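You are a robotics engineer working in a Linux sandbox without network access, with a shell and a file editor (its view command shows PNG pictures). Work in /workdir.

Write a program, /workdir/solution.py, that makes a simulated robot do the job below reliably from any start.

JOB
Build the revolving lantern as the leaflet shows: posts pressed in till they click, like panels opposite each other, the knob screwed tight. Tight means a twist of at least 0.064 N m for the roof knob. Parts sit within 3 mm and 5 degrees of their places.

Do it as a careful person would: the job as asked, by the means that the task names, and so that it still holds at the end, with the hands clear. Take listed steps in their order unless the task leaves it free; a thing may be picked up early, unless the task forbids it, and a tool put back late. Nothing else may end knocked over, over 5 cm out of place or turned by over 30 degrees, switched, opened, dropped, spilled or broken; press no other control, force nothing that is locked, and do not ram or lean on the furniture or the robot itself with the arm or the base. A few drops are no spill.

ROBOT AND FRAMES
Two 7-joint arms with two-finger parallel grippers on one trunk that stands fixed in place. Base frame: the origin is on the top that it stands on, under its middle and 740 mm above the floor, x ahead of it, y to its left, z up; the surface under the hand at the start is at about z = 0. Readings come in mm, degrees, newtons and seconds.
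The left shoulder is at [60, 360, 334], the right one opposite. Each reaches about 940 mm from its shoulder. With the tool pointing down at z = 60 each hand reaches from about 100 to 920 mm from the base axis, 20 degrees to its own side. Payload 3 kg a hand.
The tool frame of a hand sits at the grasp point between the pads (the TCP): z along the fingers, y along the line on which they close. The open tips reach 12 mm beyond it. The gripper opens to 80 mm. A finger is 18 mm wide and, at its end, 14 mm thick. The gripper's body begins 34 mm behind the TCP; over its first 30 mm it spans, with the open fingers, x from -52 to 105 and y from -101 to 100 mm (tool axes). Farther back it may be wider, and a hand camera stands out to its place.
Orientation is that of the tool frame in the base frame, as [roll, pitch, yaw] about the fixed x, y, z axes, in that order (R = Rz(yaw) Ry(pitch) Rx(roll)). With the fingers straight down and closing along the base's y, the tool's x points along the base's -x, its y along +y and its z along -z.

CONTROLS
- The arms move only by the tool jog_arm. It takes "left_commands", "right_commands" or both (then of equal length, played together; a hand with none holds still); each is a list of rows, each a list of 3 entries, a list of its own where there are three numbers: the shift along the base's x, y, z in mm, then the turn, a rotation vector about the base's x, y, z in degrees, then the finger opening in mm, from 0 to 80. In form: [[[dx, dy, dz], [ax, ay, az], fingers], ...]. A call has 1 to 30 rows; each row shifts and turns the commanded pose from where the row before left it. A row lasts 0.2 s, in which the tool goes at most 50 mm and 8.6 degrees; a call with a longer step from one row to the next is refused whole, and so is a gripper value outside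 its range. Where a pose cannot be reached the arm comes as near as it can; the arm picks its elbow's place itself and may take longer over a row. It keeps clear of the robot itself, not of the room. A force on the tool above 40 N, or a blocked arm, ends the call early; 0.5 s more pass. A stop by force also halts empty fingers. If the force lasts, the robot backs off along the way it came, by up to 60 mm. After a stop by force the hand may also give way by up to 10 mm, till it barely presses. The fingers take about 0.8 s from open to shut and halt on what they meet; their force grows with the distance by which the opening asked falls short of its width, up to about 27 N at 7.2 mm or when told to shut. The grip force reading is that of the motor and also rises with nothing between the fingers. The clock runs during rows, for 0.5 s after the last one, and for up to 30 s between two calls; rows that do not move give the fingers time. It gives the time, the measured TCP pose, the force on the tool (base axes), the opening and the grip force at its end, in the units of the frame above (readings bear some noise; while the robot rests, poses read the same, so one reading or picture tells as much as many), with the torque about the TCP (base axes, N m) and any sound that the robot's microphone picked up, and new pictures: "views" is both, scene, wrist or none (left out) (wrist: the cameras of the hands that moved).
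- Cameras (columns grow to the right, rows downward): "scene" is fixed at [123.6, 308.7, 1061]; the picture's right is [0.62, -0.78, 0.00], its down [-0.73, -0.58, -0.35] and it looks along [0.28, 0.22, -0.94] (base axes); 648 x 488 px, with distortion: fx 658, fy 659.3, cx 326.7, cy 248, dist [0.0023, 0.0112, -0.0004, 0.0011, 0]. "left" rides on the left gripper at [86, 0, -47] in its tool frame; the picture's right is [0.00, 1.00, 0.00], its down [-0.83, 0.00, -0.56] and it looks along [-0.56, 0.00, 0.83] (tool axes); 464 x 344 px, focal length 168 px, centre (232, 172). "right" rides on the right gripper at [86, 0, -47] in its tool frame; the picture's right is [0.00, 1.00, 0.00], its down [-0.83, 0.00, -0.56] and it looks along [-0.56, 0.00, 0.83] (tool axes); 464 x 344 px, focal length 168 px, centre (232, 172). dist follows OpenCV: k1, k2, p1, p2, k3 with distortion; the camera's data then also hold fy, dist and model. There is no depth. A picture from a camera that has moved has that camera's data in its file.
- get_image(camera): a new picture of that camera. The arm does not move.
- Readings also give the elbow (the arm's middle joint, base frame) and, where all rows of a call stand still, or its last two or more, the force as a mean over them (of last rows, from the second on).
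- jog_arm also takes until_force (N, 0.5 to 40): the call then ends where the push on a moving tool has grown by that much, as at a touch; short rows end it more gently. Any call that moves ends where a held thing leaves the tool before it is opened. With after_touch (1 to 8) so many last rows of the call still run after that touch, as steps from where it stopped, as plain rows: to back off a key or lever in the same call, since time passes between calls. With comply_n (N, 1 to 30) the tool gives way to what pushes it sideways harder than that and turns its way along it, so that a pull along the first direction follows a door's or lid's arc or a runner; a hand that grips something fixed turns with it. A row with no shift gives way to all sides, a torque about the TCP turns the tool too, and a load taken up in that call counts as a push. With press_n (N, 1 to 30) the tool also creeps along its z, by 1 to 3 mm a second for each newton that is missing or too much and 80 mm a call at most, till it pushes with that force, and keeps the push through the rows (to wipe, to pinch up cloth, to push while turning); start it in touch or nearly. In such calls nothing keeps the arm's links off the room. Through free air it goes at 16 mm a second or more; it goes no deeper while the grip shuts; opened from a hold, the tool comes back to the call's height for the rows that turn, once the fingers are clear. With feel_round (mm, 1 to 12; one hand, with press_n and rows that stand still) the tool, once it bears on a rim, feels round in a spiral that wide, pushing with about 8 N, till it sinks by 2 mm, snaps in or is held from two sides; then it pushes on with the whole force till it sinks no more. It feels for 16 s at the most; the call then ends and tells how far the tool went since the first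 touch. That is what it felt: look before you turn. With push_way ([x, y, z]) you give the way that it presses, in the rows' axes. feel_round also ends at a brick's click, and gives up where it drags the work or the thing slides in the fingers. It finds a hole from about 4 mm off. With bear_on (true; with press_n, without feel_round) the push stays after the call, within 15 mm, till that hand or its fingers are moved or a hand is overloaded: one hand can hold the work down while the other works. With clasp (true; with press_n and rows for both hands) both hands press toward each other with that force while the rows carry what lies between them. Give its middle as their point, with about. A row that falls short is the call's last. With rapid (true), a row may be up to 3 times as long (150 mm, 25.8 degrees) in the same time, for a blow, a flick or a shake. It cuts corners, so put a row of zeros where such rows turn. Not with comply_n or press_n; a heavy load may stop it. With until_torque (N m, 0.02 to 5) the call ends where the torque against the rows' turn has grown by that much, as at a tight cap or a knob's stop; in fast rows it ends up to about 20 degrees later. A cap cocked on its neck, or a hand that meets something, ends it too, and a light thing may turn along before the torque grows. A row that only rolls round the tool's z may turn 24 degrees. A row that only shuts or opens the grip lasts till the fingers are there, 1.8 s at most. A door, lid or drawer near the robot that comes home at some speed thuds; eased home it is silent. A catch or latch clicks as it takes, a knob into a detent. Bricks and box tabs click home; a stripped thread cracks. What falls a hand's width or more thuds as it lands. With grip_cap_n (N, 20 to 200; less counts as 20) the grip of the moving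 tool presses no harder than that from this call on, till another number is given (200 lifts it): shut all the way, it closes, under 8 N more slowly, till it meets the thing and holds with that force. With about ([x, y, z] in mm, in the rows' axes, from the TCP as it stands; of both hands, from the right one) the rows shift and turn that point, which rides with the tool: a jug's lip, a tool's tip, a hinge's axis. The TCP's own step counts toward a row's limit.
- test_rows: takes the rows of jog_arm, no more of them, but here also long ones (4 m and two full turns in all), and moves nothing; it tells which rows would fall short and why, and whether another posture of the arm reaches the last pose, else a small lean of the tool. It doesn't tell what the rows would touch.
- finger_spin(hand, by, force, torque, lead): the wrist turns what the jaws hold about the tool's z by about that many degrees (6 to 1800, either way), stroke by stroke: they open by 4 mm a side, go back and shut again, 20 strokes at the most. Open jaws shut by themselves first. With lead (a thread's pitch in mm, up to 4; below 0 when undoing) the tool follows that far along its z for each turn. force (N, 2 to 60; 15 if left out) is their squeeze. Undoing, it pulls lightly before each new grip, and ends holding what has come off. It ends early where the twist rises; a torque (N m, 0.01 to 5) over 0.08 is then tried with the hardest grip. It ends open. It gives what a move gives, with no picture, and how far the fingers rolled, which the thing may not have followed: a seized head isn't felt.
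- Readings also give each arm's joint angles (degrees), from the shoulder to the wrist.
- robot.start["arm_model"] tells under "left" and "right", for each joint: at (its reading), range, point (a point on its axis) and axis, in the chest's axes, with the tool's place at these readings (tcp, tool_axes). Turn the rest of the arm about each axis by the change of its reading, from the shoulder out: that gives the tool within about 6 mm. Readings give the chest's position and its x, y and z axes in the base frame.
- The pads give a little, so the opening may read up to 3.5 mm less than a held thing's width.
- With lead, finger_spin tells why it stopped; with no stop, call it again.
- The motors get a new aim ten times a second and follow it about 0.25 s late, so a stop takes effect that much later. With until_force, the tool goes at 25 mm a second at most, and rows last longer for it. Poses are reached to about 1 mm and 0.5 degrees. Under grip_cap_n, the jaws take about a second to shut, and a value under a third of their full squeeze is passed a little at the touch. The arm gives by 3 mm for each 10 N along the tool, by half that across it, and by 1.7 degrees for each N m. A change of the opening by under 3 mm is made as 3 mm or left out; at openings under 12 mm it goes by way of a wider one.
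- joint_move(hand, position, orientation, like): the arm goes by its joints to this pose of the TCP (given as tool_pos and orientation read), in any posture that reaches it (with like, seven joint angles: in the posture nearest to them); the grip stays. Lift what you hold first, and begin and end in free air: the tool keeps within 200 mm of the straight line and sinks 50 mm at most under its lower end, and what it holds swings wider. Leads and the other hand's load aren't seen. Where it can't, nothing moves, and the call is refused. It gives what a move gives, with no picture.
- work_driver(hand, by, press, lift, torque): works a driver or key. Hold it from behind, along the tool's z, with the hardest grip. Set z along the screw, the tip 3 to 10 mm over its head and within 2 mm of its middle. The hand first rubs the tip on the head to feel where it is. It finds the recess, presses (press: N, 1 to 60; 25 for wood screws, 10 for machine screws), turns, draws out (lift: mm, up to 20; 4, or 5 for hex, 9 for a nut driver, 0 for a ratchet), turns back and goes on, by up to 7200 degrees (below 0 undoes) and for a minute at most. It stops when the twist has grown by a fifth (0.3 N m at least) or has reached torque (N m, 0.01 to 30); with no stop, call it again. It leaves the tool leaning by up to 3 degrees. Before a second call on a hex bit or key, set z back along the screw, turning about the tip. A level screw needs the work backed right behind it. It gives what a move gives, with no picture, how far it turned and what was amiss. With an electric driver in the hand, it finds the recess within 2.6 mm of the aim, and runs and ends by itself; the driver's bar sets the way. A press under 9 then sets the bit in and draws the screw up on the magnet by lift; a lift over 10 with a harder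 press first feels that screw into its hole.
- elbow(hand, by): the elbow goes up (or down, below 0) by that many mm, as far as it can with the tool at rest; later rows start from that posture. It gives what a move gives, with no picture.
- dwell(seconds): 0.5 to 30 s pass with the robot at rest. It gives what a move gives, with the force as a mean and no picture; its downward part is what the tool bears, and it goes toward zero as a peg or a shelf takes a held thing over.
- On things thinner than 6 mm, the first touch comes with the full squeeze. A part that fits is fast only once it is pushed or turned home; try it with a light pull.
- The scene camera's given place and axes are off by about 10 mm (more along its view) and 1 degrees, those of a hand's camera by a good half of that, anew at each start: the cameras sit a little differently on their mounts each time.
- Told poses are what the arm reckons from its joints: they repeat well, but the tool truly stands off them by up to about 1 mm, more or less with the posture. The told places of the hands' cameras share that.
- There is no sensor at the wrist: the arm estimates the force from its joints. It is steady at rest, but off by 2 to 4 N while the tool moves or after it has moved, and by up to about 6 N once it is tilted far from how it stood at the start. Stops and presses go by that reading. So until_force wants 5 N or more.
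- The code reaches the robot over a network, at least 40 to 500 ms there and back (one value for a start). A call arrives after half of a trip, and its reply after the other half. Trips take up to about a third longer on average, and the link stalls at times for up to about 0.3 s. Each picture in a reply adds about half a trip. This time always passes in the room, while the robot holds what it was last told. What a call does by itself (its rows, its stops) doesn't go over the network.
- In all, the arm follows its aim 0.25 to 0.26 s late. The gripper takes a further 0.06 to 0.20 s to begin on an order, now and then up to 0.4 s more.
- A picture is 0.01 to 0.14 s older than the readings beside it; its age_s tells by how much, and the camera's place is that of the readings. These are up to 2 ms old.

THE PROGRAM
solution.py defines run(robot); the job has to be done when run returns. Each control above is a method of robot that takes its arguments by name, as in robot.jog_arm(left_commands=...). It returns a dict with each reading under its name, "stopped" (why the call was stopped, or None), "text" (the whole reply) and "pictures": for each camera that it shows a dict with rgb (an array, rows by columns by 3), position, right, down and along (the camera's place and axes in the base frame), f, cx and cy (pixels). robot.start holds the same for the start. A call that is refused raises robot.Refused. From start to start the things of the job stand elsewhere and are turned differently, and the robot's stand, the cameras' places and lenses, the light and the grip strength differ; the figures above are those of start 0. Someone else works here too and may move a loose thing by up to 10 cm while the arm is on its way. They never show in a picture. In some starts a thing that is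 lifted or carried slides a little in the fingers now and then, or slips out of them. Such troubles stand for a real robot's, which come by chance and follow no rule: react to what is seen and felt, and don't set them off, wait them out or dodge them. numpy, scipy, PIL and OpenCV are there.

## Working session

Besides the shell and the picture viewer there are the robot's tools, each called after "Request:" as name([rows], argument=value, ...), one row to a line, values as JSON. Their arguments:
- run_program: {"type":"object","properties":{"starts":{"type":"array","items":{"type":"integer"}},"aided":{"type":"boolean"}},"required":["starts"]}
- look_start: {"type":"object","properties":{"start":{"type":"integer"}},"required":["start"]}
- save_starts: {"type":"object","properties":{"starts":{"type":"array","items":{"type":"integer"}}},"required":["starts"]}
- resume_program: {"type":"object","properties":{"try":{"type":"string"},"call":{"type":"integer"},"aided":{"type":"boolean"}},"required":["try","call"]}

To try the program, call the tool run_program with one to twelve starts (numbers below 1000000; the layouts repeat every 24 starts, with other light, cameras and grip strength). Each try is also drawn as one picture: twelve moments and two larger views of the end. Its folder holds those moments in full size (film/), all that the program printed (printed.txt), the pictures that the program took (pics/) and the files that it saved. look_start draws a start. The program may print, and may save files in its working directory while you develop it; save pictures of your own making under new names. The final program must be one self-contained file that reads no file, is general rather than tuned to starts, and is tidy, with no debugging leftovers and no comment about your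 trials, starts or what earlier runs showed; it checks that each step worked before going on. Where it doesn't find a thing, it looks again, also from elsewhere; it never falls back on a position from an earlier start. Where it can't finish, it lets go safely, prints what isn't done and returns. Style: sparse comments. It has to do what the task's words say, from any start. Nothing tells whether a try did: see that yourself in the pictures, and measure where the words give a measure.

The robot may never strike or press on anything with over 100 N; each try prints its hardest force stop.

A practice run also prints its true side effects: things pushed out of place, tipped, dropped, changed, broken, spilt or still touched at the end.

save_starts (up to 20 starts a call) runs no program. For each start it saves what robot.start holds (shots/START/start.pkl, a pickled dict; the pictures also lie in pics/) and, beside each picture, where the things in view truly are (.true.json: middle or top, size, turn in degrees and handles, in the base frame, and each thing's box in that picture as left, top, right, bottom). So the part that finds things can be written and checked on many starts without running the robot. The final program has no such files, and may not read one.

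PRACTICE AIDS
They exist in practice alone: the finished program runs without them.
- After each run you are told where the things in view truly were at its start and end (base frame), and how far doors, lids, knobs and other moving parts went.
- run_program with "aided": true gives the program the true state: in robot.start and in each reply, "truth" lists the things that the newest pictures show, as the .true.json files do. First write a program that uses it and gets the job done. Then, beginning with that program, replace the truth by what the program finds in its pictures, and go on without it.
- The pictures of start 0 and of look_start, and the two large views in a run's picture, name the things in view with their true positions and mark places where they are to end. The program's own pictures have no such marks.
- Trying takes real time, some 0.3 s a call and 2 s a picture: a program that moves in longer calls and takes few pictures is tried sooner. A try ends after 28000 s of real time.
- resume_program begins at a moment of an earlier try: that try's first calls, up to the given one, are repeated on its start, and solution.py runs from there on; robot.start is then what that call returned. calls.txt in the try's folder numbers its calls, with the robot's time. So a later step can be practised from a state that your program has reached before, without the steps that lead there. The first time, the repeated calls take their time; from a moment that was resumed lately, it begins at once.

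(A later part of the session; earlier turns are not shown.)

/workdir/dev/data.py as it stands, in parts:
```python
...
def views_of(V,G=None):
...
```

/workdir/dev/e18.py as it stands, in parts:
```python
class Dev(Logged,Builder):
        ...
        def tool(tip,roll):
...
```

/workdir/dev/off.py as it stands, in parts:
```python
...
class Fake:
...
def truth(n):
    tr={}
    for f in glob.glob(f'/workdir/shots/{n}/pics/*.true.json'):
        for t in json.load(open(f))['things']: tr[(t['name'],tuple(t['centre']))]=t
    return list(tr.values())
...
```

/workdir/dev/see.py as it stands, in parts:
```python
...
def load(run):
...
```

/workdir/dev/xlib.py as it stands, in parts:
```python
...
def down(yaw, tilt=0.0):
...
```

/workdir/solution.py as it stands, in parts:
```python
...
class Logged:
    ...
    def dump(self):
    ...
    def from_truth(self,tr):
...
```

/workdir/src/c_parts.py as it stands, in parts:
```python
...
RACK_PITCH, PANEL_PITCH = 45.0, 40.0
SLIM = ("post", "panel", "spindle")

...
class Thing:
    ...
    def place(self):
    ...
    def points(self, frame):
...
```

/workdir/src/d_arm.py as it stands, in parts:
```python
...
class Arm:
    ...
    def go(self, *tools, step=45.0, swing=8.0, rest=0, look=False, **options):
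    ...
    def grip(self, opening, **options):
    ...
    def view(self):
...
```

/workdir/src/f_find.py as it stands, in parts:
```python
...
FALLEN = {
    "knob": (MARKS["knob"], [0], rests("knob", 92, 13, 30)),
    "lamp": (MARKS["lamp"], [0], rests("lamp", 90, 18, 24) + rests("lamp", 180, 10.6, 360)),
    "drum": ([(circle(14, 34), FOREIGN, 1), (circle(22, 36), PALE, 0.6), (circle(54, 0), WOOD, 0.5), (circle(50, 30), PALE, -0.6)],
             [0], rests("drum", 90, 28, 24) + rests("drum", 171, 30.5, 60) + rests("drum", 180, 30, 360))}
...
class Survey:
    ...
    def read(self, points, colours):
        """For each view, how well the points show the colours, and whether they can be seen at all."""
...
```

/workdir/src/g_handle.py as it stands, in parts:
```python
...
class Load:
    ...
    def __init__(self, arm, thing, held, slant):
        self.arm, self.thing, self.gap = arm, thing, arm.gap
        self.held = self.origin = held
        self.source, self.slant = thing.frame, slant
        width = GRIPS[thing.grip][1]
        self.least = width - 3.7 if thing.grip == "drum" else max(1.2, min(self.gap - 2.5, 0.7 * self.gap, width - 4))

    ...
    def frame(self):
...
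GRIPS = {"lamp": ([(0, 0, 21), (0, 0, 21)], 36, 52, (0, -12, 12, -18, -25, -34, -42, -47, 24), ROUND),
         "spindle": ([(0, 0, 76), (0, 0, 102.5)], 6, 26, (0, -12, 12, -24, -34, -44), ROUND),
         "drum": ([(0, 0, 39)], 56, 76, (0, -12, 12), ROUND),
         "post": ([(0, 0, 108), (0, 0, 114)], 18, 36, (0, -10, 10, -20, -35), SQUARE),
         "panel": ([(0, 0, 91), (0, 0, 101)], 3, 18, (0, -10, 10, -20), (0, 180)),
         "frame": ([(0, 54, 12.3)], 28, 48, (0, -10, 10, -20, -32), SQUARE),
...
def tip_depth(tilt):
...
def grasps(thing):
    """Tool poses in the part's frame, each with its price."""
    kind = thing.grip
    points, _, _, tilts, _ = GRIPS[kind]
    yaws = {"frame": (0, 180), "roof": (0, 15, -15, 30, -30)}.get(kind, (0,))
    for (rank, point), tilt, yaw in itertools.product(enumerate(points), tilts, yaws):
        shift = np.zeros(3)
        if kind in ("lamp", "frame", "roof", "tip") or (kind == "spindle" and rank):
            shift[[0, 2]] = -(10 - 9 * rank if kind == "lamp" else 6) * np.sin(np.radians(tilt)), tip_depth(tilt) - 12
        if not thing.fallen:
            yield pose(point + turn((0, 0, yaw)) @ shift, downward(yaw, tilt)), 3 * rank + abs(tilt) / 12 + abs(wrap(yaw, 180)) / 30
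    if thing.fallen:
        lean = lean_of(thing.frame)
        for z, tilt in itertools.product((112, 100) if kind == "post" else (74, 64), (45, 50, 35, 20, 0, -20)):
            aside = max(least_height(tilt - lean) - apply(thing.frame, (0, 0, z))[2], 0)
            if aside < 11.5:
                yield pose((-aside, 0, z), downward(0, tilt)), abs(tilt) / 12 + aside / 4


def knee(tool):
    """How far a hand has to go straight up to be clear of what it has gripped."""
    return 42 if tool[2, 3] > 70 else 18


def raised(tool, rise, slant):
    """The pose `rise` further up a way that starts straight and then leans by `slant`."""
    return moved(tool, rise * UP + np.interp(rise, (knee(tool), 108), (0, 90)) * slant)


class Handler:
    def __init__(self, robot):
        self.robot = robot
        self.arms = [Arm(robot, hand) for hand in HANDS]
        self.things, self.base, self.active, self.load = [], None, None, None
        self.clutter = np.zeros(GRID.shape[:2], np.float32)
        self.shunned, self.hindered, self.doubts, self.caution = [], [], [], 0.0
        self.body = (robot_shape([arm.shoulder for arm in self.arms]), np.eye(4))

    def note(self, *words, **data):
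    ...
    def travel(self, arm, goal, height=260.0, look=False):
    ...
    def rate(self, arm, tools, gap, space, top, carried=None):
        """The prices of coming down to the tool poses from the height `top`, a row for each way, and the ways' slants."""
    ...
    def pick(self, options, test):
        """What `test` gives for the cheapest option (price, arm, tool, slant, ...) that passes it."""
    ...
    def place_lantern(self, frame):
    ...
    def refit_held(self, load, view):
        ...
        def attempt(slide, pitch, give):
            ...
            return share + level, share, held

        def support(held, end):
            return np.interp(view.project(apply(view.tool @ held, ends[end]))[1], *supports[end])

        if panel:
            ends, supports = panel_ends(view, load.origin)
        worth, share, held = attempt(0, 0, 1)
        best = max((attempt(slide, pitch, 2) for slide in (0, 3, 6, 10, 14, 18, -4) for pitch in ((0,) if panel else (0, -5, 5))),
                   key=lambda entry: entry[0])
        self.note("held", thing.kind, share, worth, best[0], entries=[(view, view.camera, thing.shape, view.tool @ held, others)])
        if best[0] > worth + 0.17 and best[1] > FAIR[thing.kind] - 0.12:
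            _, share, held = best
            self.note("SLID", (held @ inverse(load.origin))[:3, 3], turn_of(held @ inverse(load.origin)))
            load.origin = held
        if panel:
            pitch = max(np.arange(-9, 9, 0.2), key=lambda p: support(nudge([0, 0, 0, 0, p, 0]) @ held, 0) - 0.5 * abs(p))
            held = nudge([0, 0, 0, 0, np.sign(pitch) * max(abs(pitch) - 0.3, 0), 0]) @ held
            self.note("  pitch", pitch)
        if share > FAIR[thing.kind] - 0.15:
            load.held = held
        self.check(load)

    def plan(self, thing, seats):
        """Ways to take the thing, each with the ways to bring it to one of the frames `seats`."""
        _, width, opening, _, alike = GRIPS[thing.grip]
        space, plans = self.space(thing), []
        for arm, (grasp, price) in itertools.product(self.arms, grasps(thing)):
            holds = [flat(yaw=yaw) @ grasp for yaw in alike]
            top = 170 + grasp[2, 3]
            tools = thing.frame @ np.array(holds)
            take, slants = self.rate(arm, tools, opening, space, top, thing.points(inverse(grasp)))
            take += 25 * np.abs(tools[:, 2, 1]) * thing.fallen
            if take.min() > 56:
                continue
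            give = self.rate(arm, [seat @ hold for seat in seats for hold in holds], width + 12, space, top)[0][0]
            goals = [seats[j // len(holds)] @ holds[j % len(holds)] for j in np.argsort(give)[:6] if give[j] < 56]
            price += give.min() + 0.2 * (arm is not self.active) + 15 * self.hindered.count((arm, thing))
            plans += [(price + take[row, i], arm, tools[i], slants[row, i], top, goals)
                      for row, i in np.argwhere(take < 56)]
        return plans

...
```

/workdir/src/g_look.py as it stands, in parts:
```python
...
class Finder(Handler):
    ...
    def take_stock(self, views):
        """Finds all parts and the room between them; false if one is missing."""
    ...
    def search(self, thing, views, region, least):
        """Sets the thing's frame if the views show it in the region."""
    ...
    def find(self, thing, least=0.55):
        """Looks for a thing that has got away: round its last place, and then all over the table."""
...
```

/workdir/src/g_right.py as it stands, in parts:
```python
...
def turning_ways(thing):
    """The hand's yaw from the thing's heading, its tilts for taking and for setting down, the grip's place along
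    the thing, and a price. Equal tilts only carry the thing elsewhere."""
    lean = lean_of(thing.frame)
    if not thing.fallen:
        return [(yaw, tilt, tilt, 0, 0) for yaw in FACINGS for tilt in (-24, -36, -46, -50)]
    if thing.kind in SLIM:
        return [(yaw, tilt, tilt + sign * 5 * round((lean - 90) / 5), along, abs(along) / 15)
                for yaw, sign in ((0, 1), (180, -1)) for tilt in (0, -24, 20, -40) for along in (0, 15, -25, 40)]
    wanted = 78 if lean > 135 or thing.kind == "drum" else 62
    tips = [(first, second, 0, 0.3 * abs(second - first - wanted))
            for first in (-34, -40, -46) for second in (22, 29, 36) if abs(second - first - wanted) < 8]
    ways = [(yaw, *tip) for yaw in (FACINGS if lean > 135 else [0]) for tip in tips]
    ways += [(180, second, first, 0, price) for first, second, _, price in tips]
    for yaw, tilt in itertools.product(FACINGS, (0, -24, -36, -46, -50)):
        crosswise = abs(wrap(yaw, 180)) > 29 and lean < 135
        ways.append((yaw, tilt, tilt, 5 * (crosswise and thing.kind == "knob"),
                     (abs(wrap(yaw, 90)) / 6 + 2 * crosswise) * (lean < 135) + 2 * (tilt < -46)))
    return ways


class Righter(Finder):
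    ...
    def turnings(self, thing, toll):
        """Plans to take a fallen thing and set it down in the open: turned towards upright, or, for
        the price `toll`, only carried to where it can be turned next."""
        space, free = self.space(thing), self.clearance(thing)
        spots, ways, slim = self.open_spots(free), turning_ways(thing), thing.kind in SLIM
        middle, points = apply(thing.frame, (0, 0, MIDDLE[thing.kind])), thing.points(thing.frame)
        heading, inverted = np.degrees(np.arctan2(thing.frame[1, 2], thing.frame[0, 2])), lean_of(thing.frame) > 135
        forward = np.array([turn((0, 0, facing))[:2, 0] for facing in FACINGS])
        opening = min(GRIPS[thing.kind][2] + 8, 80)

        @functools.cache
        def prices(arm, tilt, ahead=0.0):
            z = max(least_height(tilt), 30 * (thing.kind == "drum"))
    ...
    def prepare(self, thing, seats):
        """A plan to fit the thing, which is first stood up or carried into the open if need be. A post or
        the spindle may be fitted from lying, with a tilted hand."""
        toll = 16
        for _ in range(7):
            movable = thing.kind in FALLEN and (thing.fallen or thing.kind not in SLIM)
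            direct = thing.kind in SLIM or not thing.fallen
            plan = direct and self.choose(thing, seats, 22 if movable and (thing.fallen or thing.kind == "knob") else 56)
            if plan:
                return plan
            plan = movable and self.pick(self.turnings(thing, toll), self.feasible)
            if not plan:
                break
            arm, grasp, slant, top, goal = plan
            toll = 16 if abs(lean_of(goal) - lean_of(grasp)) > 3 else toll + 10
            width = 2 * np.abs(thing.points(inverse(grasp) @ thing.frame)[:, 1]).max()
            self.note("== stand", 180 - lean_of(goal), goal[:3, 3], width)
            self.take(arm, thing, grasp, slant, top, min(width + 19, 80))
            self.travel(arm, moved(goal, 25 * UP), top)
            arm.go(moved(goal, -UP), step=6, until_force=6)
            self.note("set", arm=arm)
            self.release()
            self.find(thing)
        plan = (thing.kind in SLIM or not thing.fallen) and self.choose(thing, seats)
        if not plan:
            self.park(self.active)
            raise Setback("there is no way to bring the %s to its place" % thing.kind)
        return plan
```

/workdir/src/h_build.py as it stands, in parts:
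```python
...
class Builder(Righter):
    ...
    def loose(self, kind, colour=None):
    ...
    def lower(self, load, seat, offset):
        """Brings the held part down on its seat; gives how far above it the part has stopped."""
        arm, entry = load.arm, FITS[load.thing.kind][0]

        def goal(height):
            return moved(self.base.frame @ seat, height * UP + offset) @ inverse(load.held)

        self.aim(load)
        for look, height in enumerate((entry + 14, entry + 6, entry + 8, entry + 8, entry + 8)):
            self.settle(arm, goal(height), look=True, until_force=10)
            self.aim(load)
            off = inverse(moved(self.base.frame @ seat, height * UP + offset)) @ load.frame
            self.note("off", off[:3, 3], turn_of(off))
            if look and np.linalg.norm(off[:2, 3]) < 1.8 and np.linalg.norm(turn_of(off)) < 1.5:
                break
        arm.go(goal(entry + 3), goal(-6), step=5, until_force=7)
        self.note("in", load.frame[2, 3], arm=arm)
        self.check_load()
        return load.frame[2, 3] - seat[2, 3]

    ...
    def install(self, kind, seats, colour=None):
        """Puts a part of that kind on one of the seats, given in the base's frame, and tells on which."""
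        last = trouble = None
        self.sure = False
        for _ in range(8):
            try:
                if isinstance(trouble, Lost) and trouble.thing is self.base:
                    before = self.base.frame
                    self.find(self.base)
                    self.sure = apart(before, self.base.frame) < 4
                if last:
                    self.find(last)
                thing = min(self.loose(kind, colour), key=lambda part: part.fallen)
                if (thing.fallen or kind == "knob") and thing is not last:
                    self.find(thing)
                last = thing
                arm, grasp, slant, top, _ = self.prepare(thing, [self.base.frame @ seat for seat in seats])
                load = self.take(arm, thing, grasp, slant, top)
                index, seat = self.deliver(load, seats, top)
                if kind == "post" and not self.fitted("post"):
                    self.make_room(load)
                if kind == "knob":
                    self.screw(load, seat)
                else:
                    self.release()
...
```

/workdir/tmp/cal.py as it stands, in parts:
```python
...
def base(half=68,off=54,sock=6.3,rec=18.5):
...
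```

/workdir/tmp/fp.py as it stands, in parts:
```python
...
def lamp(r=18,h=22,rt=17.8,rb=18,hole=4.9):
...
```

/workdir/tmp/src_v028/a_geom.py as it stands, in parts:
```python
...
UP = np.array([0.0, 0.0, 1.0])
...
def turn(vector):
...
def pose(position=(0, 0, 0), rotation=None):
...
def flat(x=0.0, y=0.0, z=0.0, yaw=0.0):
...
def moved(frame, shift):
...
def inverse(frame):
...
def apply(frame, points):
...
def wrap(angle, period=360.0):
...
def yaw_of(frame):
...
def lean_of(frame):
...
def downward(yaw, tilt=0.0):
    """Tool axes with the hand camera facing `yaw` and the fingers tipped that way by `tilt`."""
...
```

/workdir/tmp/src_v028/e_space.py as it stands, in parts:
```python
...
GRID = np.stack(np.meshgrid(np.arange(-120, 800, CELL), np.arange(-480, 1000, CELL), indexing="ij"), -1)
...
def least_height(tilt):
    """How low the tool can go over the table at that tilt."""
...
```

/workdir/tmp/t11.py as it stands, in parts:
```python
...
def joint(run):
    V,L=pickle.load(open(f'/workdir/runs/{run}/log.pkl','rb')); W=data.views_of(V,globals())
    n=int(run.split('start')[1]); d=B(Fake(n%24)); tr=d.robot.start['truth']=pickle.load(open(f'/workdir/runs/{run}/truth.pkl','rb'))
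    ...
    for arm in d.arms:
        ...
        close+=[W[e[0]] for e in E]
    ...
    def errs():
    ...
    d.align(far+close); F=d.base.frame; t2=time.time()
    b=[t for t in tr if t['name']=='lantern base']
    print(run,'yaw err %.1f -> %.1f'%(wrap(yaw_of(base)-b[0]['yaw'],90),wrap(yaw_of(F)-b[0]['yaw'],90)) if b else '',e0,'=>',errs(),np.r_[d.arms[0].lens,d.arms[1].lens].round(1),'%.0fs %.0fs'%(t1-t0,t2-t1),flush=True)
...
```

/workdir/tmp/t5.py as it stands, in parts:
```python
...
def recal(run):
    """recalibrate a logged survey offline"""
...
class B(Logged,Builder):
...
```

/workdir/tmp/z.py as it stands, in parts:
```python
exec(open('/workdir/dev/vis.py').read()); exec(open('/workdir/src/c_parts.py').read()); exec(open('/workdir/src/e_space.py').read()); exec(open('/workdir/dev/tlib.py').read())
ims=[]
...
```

```bash
cd /workdir && cat > dev/e19.py <<'E'
import glob,json
class Dev(Logged,Builder):
    def drop(self,thing,h):
        P=self.plan(thing,[thing.frame]); r=self.pick(P,self.feasible)
        if not r: return
        arm,grasp,slant,top,_=r; arm.opening=float(GRIPS[thing.grip][2])
        self.travel(arm,moved(grasp,60*UP),220); arm.go(grasp,step=15,until_force=10); arm.grip(0)
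        arm.go(moved(arm.tool,h*UP),step=25); arm.grip(arm.gap+4); arm.go(moved(arm.tool,max(270-arm.tool[2,3],1)*UP),rest=3,look=True)
        self.note('DROP',thing.kind,h,thing.place.round(),arm=arm,entries=[(arm.view(),arm.view().camera,thing.shape,thing.frame,[])]); self.truth(arm,thing.kind,near=thing.place+0)
def run(robot):
    d=Dev(robot); b=[t for t in robot.start['truth'] if t['name']=='lantern base'][0]; best=[]
    for n in range(24):
        tr={}
        for f in glob.glob(f'/workdir/shots/{n}/pics/*.true.json'):
            for t in json.load(open(f))['things']: tr[(t['name'],tuple(t['centre']))]=t
        best.append((min(np.linalg.norm(np.subtract(t['centre'],b['centre'])) for t in tr.values() if t['name']=='lantern base'),n,list(tr.values())))
    _,n,tr=min(best); d.from_truth(tr+[t for t in robot.start['truth'] if (t['name'],tuple(t['centre'])) not in [(u['name'],tuple(u['centre'])) for u in tr] and 'leaflet' in t['name']])
    try:
        for arm in d.arms: arm.go(moved(arm.tool,100*UP))
        d.active=d.arms[0]; R=np.random.default_rng(n)
        for kind in ('panel','post'):
            T=sorted(d.loose(kind),key=lambda t:t.place[0])
            for t,h in zip([T[0],T[3],T[1],T[2]],R.permutation([25,50,90,150])): d.drop(t,float(h))
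        d.drop(d.loose('spindle')[0],float(R.choice([30,80,130])))
    except Exception: d.note('EXC',traceback.format_exc()[-900:])
    d.dump()
E
./mk e19
```

```text
(no output)
```

Request:
run_program(starts=[0,5,9,13], aided=true)

```text
start 0: the program ran to its end; ended at 138 s after 92 calls; force stops 0; side effects: lt spindle is still touched; picture: runs/036_start0/film.png
truly, at the start (base frame, mm): lantern base middle [344.0, 285.0, 11.0], turned -150.0 degrees; red lantern panel middle [450.0, 713.0, 59.0], turned -71.0 degrees; yellow lantern panel middle [526.0, 739.0, 59.0], turned -71.0 degrees; red lantern panel middle [488.0, 726.0, 59.0], turned -71.0 degrees; yellow lantern panel middle [564.0, 752.0, 59.0], turned -71.0 degrees; round lamp middle [315.0, 811.0, 12.0], turned -50.0 degrees; brass spindle middle [162.0, 666.0, 56.0], turned -85.0 degrees; picture drum middle [491.0, 307.0, 29.0], turned 103.0 degrees; top frame middle [219.0, 514.0, 6.0], turned 68.0 degrees; lantern roof middle [443.0, 513.0, 36.0], turned -94.0 degrees; grooved post middle [342.0, 680.0, 75.0], turned -85.0 degrees; grooved post middle [297.0, 677.0, 75.0], turned -85.0 degrees; grooved post middle [252.0, 673.0, 75.0], turned -85.0 degrees; grooved post middle [207.0, 669.0, 75.0], turned -85.0 degrees; roof knob middle [259.0, 748.0, 13.0], turned 168.0 degrees; feed guide middle [421.0, 55.0, 46.0], turned -90.0 degrees
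truly, at the end (base frame, mm): lantern base middle [344.0, 285.0, 11.0], turned -150.0 degrees; red lantern panel middle [453.0, 714.0, 59.0], turned -71.0 degrees; yellow lantern panel middle [509.0, 734.0, 67.0], turned -71.0 degrees; red lantern panel middle [484.0, 725.0, 59.0], turned -71.0 degrees; yellow lantern panel middle [565.0, 757.0, 59.0], turned -71.0 degrees; round lamp middle [315.0, 811.0, 12.0], turned -50.0 degrees; brass spindle middle [162.0, 665.0, 239.0], turned -81.0 degrees; picture drum middle [491.0, 307.0, 29.0], turned 103.0 degrees; top frame middle [219.0, 514.0, 6.0], turned 68.0 degrees; lantern roof middle [443.0, 513.0, 36.0], turned -94.0 degrees; grooved post middle [341.0, 680.0, 75.0], turned -85.0 degrees; grooved post middle [296.0, 677.0, 75.0], turned -85.0 degrees; grooved post middle [252.0, 673.0, 75.0], turned -85.0 degrees; grooved post middle [207.0, 669.0, 75.0], turned -86.0 degrees; roof knob middle [259.0, 748.0, 13.0], turned 168.0 degrees; post holder middle [252.0, 673.0, 10.0], turned 95.0 degrees

start 5: the program ran to its end; ended at 257 s after 401 calls; force stops 0; side effects: none; picture: runs/036_start5/film.png
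truly, at the start (base frame, mm): lantern base middle [214.0, -11.0, 11.0], turned -74.0 degrees; red lantern panel middle [398.0, 473.0, 59.0], turned -87.0 degrees; yellow lantern panel middle [478.0, 477.0, 59.0], turned -87.0 degrees; red lantern panel middle [438.0, 475.0, 59.0], turned -87.0 degrees; yellow lantern panel middle [518.0, 479.0, 59.0], turned -87.0 degrees; round lamp middle [165.0, 451.0, 12.0], turned -175.0 degrees; brass spindle middle [285.0, 380.0, 56.0], turned -97.0 degrees; picture drum middle [331.0, 245.0, 29.0], turned -149.0 degrees; top frame middle [190.0, 222.0, 6.0], turned -162.0 degrees; lantern roof middle [460.0, 233.0, 36.0], turned 2.0 degrees; grooved post middle [463.0, 357.0, 75.0], turned -97.0 degrees; grooved post middle [419.0, 363.0, 75.0], turned -97.0 degrees; grooved post middle [374.0, 369.0, 75.0], turned -97.0 degrees; grooved post middle [329.0, 375.0, 75.0], turned -97.0 degrees; roof knob middle [241.0, 484.0, 13.0], turned 167.0 degrees; lantern leaflet middle [649.0, 99.0, 133.0], turned -91.0 degrees
truly, at the end (base frame, mm): lantern base middle [214.0, -11.0, 11.0], turned -74.0 degrees; red lantern panel middle [394.0, 477.0, 59.0], turned -87.0 degrees; yellow lantern panel middle [474.0, 480.0, 59.0], turned -87.0 degrees; red lantern panel middle [438.0, 474.0, 59.0], turned -87.0 degrees; yellow lantern panel middle [521.0, 481.0, 59.0], turned -87.0 degrees; round lamp middle [165.0, 451.0, 12.0], turned -175.0 degrees; brass spindle middle [285.0, 385.0, 56.0], turned -98.0 degrees; picture drum middle [331.0, 245.0, 29.0], turned -149.0 degrees; top frame middle [190.0, 222.0, 6.0], turned -162.0 degrees; lantern roof middle [460.0, 233.0, 36.0], turned 2.0 degrees; grooved post middle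 [463.0, 358.0, 75.0], turned -99.0 degrees; grooved post middle [418.0, 363.0, 75.0], turned -97.0 degrees; grooved post middle [373.0, 369.0, 75.0], turned -97.0 degrees; grooved post middle [329.0, 375.0, 75.0], turned -97.0 degrees; roof knob middle [241.0, 484.0, 13.0], turned 167.0 degrees; post holder middle [374.0, 369.0, 10.0], turned 83.0 degrees

start 9: the program ran to its end; ended at 196 s after 110 calls; force stops 0; side effects: none; picture: runs/036_start9/film.png
truly, at the start (base frame, mm): lantern base middle [198.0, -58.0, 11.0], turned 99.0 degrees; red lantern panel middle [353.0, 376.0, 59.0], turned -87.0 degrees; yellow lantern panel middle [433.0, 379.0, 59.0], turned -87.0 degrees; red lantern panel middle [393.0, 378.0, 59.0], turned -87.0 degrees; yellow lantern panel middle [473.0, 381.0, 59.0], turned -87.0 degrees; round lamp middle [606.0, 338.0, 12.0], turned 20.0 degrees; brass spindle middle [320.0, 250.0, 56.0], turned -85.0 degrees; picture drum middle [387.0, -91.0, 29.0], turned 6.0 degrees; top frame middle [143.0, 132.0, 6.0], turned -14.0 degrees; lantern roof middle [411.0, 89.0, 36.0], turned 166.0 degrees; grooved post middle [499.0, 267.0, 75.0], turned -85.0 degrees; grooved post middle [454.0, 263.0, 75.0], turned -85.0 degrees; grooved post middle [409.0, 258.0, 75.0], turned -85.0 degrees; grooved post middle [365.0, 254.0, 75.0], turned -85.0 degrees; roof knob middle [213.0, 393.0, 13.0], turned 41.0 degrees; lantern leaflet middle [647.0, 54.0, 133.0], turned -88.0 degrees
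truly, at the end (base frame, mm): lantern base middle [198.0, -58.0, 11.0], turned 99.0 degrees; red lantern panel middle [356.0, 375.0, 59.0], turned -87.0 degrees; yellow lantern panel middle [436.0, 378.0, 59.0], turned -87.0 degrees; red lantern panel middle [388.0, 377.0, 59.0], turned -87.0 degrees; yellow lantern panel middle [468.0, 381.0, 59.0], turned -87.0 degrees; round lamp middle [606.0, 338.0, 12.0], turned 20.0 degrees; brass spindle middle [266.0, 245.0, 14.0], turned -83.0 degrees; picture drum middle [387.0, -91.0, 29.0], turned 6.0 degrees; top frame middle [143.0, 132.0, 6.0], turned -14.0 degrees; lantern roof middle [411.0, 89.0, 36.0], turned 166.0 degrees; grooved post middle [499.0, 267.0, 75.0], turned -85.0 degrees; grooved post middle [454.0, 262.0, 75.0], turned -85.0 degrees; grooved post middle [409.0, 259.0, 75.0], turned -84.0 degrees; grooved post middle [364.0, 254.0, 75.0], turned -84.0 degrees; roof knob middle [213.0, 393.0, 13.0], turned 41.0 degrees; post holder middle [409.0, 258.0, 10.0], turned 95.0 degrees

start 13: the program ran to its end; ended at 174 s after 98 calls; force stops 0; side effects: lt spindle is still touched; picture: runs/036_start13/film.png
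truly, at the start (base frame, mm): lantern base middle [182.0, -108.0, 11.0], turned 111.0 degrees; red lantern panel middle [387.0, 376.0, 59.0], turned -80.0 degrees; yellow lantern panel middle [466.0, 390.0, 59.0], turned -80.0 degrees; red lantern panel middle [426.0, 383.0, 59.0], turned -80.0 degrees; yellow lantern panel middle [505.0, 397.0, 59.0], turned -80.0 degrees; round lamp middle [31.0, 231.0, 12.0], turned 92.0 degrees; brass spindle middle [314.0, 247.0, 56.0], turned -85.0 degrees; picture drum middle [351.0, -106.0, 29.0], turned 103.0 degrees; top frame middle [261.0, 85.0, 6.0], turned -72.0 degrees; lantern roof middle [447.0, 39.0, 36.0], turned 73.0 degrees; grooved post middle [493.0, 263.0, 75.0], turned -85.0 degrees; grooved post middle [448.0, 259.0, 75.0], turned -85.0 degrees; grooved post middle [404.0, 255.0, 75.0], turned -85.0 degrees; grooved post middle [359.0, 251.0, 75.0], turned -85.0 degrees; roof knob middle [204.0, 417.0, 13.0], turned -137.0 degrees; lantern leaflet middle [649.0, 45.0, 133.0], turned -90.0 degrees
truly, at the end (base frame, mm): lantern base middle [182.0, -108.0, 11.0], turned 111.0 degrees; red lantern panel middle [391.0, 377.0, 59.0], turned -80.0 degrees; yellow lantern panel middle [462.0, 392.0, 59.0], turned -80.0 degrees; red lantern panel middle [423.0, 383.0, 59.0], turned -80.0 degrees; yellow lantern panel middle [501.0, 397.0, 59.0], turned -80.0 degrees; round lamp middle [31.0, 231.0, 12.0], turned 92.0 degrees; brass spindle middle [314.0, 247.0, 242.0], turned -85.0 degrees; picture drum middle [351.0, -106.0, 29.0], turned 103.0 degrees; top frame middle [261.0, 85.0, 6.0], turned -72.0 degrees; lantern roof middle [447.0, 39.0, 36.0], turned 73.0 degrees; grooved post middle [493.0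, 262.0, 75.0], turned -85.0 degrees; grooved post middle [448.0, 258.0, 75.0], turned -85.0 degrees; grooved post middle [403.0, 254.0, 75.0], turned -85.0 degrees; grooved post middle [359.0, 250.0, 75.0], turned -84.0 degrees; roof knob middle [204.0, 417.0, 13.0], turned -137.0 degrees; post holder middle [403.0, 254.0, 10.0], turned 95.0 degrees
```

```bash
cd /workdir && python3 - <<'E'
p='src/g_handle.py'; s=open(p).read()
s=s.replace('''        self.source, self.slant = thing.frame, slant
''','''        self.source, self.slant, self.slid = thing.frame, slant, 0.0
''')
s=s.replace('''"panel": ([(0, 0, 91), (0, 0, 101)], 3,''','''"panel": ([(0, 0, 91), (0, 0, 101), (0, 0, 115)], 3,''')
old=s[s.index("    for (rank, point), tilt, yaw in itertools.product(enumerate(points)"):s.index("def knee(tool)")]
new='''    for (rank, point), tilt, yaw in itertools.product(enumerate(points), tilts, yaws):
        shift = np.zeros(3)
        if kind in ("lamp", "frame", "roof", "tip") or (kind == "spindle" and rank):
            shift[[0, 2]] = -(10 - 9 * rank if kind == "lamp" else 6) * np.sin(np.radians(tilt)), tip_depth(tilt) - 12
        yield pose(point + turn((0, 0, yaw)) @ shift, downward(yaw, tilt)), 3 * rank ** 2 + abs(tilt) / 12 + abs(wrap(yaw, 180)) / 30
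    if thing.fallen and kind in RODS:
        lean = lean_of(thing.frame)
        for z, tilt in itertools.product((112, 100) if kind == "post" else (74, 64), (45, 50, 35, 20, 0, -20)):
            aside = max(least_height(tilt - lean) - apply(thing.frame, (0, 0, z))[2], 0)
            if aside < 11.5:
                yield pose((-aside, 0, z), downward(0, tilt)), abs(tilt) / 12 + aside / 4


'''
s=s.replace(old,new)
old=s[s.index("def raised(tool"):s.index("class Handler")]
new='''def raised(tool, rise, slant):
    """The pose `rise` further up a way that starts between the fingers and then leans by `slant`."""
    between = UP - tool[2, 1] * tool[:3, 1]
    aside = min(rise, knee(tool)) * (between / max(between[2], 0.3) - UP) * (1, 1, 0)
    return moved(tool, rise * UP + aside + np.interp(rise, (knee(tool), 108), (0, 90)) * slant)


'''
s=s.replace(old,new)
s=s.replace('''        best = max((attempt(slide, pitch, 2) for slide in (0, 3, 6, 10, 14, 18, -4) for pitch in ((0,) if panel else (0, -5, 5))),
                   key=lambda entry: entry[0])''','''        slides = (0,) if thing.kind == "spindle" else (0, 3, 6, 10, 14, 18, -4)
        pitches = (0,) if panel or thing.kind == "spindle" and down[0] < -0.5 else (0, -5, 5)
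        best = max((attempt(slide, pitch, 2) for slide in slides for pitch in pitches), key=lambda entry: entry[0])''')
s=s.replace('''            load.origin = held
''','''            load.origin, load.slid = held, load.slid + max((held - load.origin)[:3, 3] @ down, 0)
''')
s=s.replace('''            take, slants = self.rate(arm, tools, opening, space, top, thing.points(inverse(grasp)))
''','''            if (tools[:, 2, 2] > -0.5).all():
                continue
            take, slants = self.rate(arm, tools, opening, space, top, thing.points(inverse(grasp)))
''')
open(p,'w').write(s)
p='src/c_parts.py'; s=open(p).read()
s=s.replace('SLIM = ("post", "panel", "spindle")','RODS, SLIM = ("post", "spindle"), ("post", "spindle", "panel")')
open(p,'w').write(s)
p='src/g_right.py'; s=open(p).read()
s=s.replace("thing.kind in SLIM:","thing.kind in RODS:").replace("turning_ways(thing), thing.kind in SLIM","turning_ways(thing), thing.kind in RODS")
s=s.replace('''            movable = thing.kind in FALLEN and (thing.fallen or thing.kind not in SLIM)
            direct = thing.kind in SLIM or not thing.fallen
''','''            movable = thing.kind in FALLEN or thing.kind in RODS and thing.fallen
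            direct = thing.kind not in FALLEN or not thing.fallen
''')
s=s.replace("plan = (thing.kind in SLIM or not thing.fallen) and self.choose","plan = (thing.kind not in FALLEN or not thing.fallen) and self.choose")
open(p,'w').write(s)
p='src/h_build.py'; s=open(p).read()
s=s.replace("arm.go(goal(entry + 3), goal(-6), step=5","arm.go(goal(entry + 3), goal(-6 - load.slid), step=5")
s=s.replace('''                if last:
                    self.find(last)
                thing = min(self.loose(kind, colour), key=lambda part: part.fallen)
                if (thing.fallen or kind == "knob") and thing is not last:
                    self.find(thing)
                last = thing
''','''                if trouble or kind == "knob":
                    self.find(thing)
''')
s=s.replace("        last = trouble = None\n","        thing, trouble = self.loose(kind, colour)[0], None\n")
open(p,'w').write(s)
E
cat > tmp/t16.py <<'E'
import sys; A=sys.argv[1:]; sys.argv=sys.argv[:1]
exec(open('/workdir/tmp/t5.py').read())
run='032_start46'; d=B(Fake(22)); d.robot.start['truth']=pickle.load(open(f'/workdir/runs/{run}/truth.pkl','rb'))
d.take_stock(recal(run)); V,L=pickle.load(open(f'/workdir/runs/{run}/log.pkl','rb')); W=data.views_of(V,globals())
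sp=d.loose('spindle')[0]; lamp=d.loose('lamp')[0]; lamp.seat=flat(z=14); d.place_lantern(d.base.frame); sp.frame=flat(150,-160)
print(d.base.place,yaw_of(d.base.frame))
print(d.search(sp,[W[e[0]] for e in L[46]],np.linalg.norm(GRID-(150,-160),axis=2)<220,0.55),sp.frame)
P=d.plan(sp,[d.base.frame@flat(z=20)]); print(sorted(round(p[0]) for p in P)[:10])
P=d.turnings(sp,16); print(sorted((round(p[0]),p[1].hand,p[2][:3,3].round().tolist(),round(180-lean_of(p[2]))) for p in P)[:10])
E
python3 tmp/t16.py; tmp/n.sh 032_start46 "^ no|^==" | tail -12
```

```text
[ 199.46 -163.01   -0.  ] 84.36192887467332
True [[   0.01    0.33   -0.94  139.16]
 [   0.66   -0.71   -0.25 -149.1 ]
 [  -0.75   -0.62   -0.22   25.11]
 [   0.      0.      0.      1.  ]]
[]
[(29, 'left', [90.0, -162.0, 13.0], 0), (29, 'left', [90.0, -162.0, 13.0], 0), (32, 'left', [76.0, -166.0, 13.0], 0), (32, 'left', [76.0, -166.0, 13.0], 0), (33, 'left', [90.0, -162.0, 16.0], 24), (35, 'left', [76.0, -166.0, 16.0], 24), (41, 'left', [52.0, -172.0, 16.0], 24), (118, 'left', [76.0, -166.0, 13.0], 0), (118, 'left', [76.0, -166.0, 13.0], 0), (118, 'left', [76.0, -166.0, 13.0], 0)]
 no left 33.08 tilt 0 yaw 15 [0. 0.] hort: row 5, 6, 7, 8, 9, 10, 11, 12, 13, 14 (row 5: the arm would meet the other arm; short by 96.0 mm and 6.0 degrees; no clear post
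 no left 33.25 tilt 0 yaw -165 [0. 0.] hort: row 7, 8, 9, 10, 11, 12, 13, 14, 15, 16, 17 (row 7: the arm would meet the other arm; short by 46.0 mm and 33.0 degrees; no c
 no left 39.80 tilt 24 yaw -165 [0. 0.] hort: row 6, 7, 8, 9, 10, 11, 12, 13, 14, 15, 16, 17 (row 6: the arm would meet the other arm; short by 8.0 mm and 6.0 degrees; an
 no left 40.93 tilt 24 yaw -165 [0. 0.] hort: row 6, 7, 8, 9, 10, 11, 12, 13, 14, 15, 16, 17 (row 6: the arm would meet the other arm; short by 13.0 mm and 9.0 degrees; a
 no left 46.52 tilt 24 yaw -165 [0. 0.] hort: row 6, 7, 8, 9, 10, 11, 12, 13, 14, 15, 16, 17 (row 6: the arm would meet the other arm; short by 22.0 mm and 14.0 degrees; 
 no left 30.01 tilt 0 yaw -165 [0. 0.] hort: row 7, 8, 9, 10, 11, 12, 13, 14, 15, 16, 17 (row 7: the arm would meet the other arm; short by 41.0 mm and 30.0 degrees; no c
 no left 30.03 tilt 0 yaw 15 [0. 0.] hort: row 5, 6, 7, 8, 14 (row 5: the arm would meet the other arm; short by 81.0 mm and 5.0 degrees; no clear posture reaches the las
 no left 33.29 tilt 0 yaw 15 [0. 0.] hort: row 5, 6, 7, 8, 9, 10, 11, 12, 13, 14 (row 5: the arm would meet the other arm; short by 96.0 mm and 5.0 degrees; no clear post
 no left 33.47 tilt 0 yaw -165 [0. 0.] hort: row 7, 8, 9, 10, 11, 12, 13, 14, 15, 16, 17 (row 7: the arm would meet the other arm; short by 46.0 mm and 32.0 degrees; no c
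 no left 40.16 tilt 24 yaw -165 [0. 0.] hort: row 6, 7, 8, 9, 10, 11, 12 (row 6: the arm would meet the other arm; short by 7.0 mm and 5.0 degrees; another posture of the
 no left 41.22 tilt 24 yaw -165 [0. 0.] hort: row 6, 7, 8, 9, 10, 11, 12, 13, 14, 15, 16, 17 (row 6: the arm would meet the other arm; short by 12.0 mm and 8.0 degrees; a
 no left 46.22 tilt 24 yaw -165 [0. 0.] hort: row 6, 7, 8, 9, 10, 11, 12, 13, 14, 15, 16, 17 (row 6: the arm would meet the other arm; short by 21.0 mm and 13.0 degrees; 
```

```bash
cd /workdir; ls; wc -l src/*.py dev/*.py; cat mk; cat tmp/s.sh; cat dev/e9.py
```

```text
__pycache__
dev
mk
pics
runs
shots
solution.py
src
start0
tmp
truth.pkl
    88 src/a_geom.py
   207 src/b_vision.py
   221 src/c_parts.py
   210 src/d_arm.py
    97 src/e_space.py
   303 src/f_find.py
   408 src/g_handle.py
   202 src/g_look.py
   119 src/g_right.py
   281 src/h_build.py
    14 src/i_run.py
    30 dev/data.py
    53 dev/dlib.py
    35 dev/e1.py
    34 dev/e10.py
    14 dev/e11.py
    13 dev/e12.py
    15 dev/e13.py
    27 dev/e14.py
    14 dev/e15.py
    23 dev/e16.py
    54 dev/e17.py
    29 dev/e18.py
    26 dev/e19.py
    31 dev/e2.py
    24 dev/e3.py
    38 dev/e4.py
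    48 dev/e5.py
    29 dev/e6.py
    22 dev/e7.py
    36 dev/e8.py
    13 dev/e9.py
    11 dev/lint.py
    23 dev/mont.py
    13 dev/off.py
    75 dev/see.py
    14 dev/tlib.py
    80 dev/vis.py
    59 dev/xlib.py
    20 dev/ylib.py
  3053 total
#!/bin/bash
cat src/[a-h]_*.py dev/dlib.py dev/$1.py > solution.py && python3 dev/lint.py solution.py
#!/bin/bash
for r in runs/$1*/; do echo "== $r $(grep -c '^shut' $r/notes.txt) grips; $(grep -c SLID $r/notes.txt) slid"; sed 's/ M\[[^]]*\]//; s/; the commanded pose.*//; s/  */ /g' $r/notes.txt | grep -E "^(UNWOUND|dragged|LOST|Setback|Blocked|BUMP|MISS|JOINT|short|DONE|doubts|found|knob|FORCED|.*Failed:|.*Error| OFF)" | cut -c1-${2:-150}; done
class Dev(Logged,Builder):
    def find(self,thing,least=0.55):
        try: super().find(thing,least)
        finally:
            self.truth(self.active,thing.kind,near=thing.place)
            self.note('found',thing.kind,apply(thing.frame,(0,0,{'lamp':12,'spindle':52,'drum':29,'post':68.5,'knob':18}.get(thing.kind,0))),lean_of(thing.frame))
def run(robot):
    d=Dev(robot)
    try: d.survey(); d.compare(); d.build(); d.note('DONE')
    except Exception: d.note('EXC',traceback.format_exc()[-900:])
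    try: d.retire()
    except Exception: d.note('EXC',traceback.format_exc()[-900:])
    d.note('doubts',d.doubts); d.dump()
```

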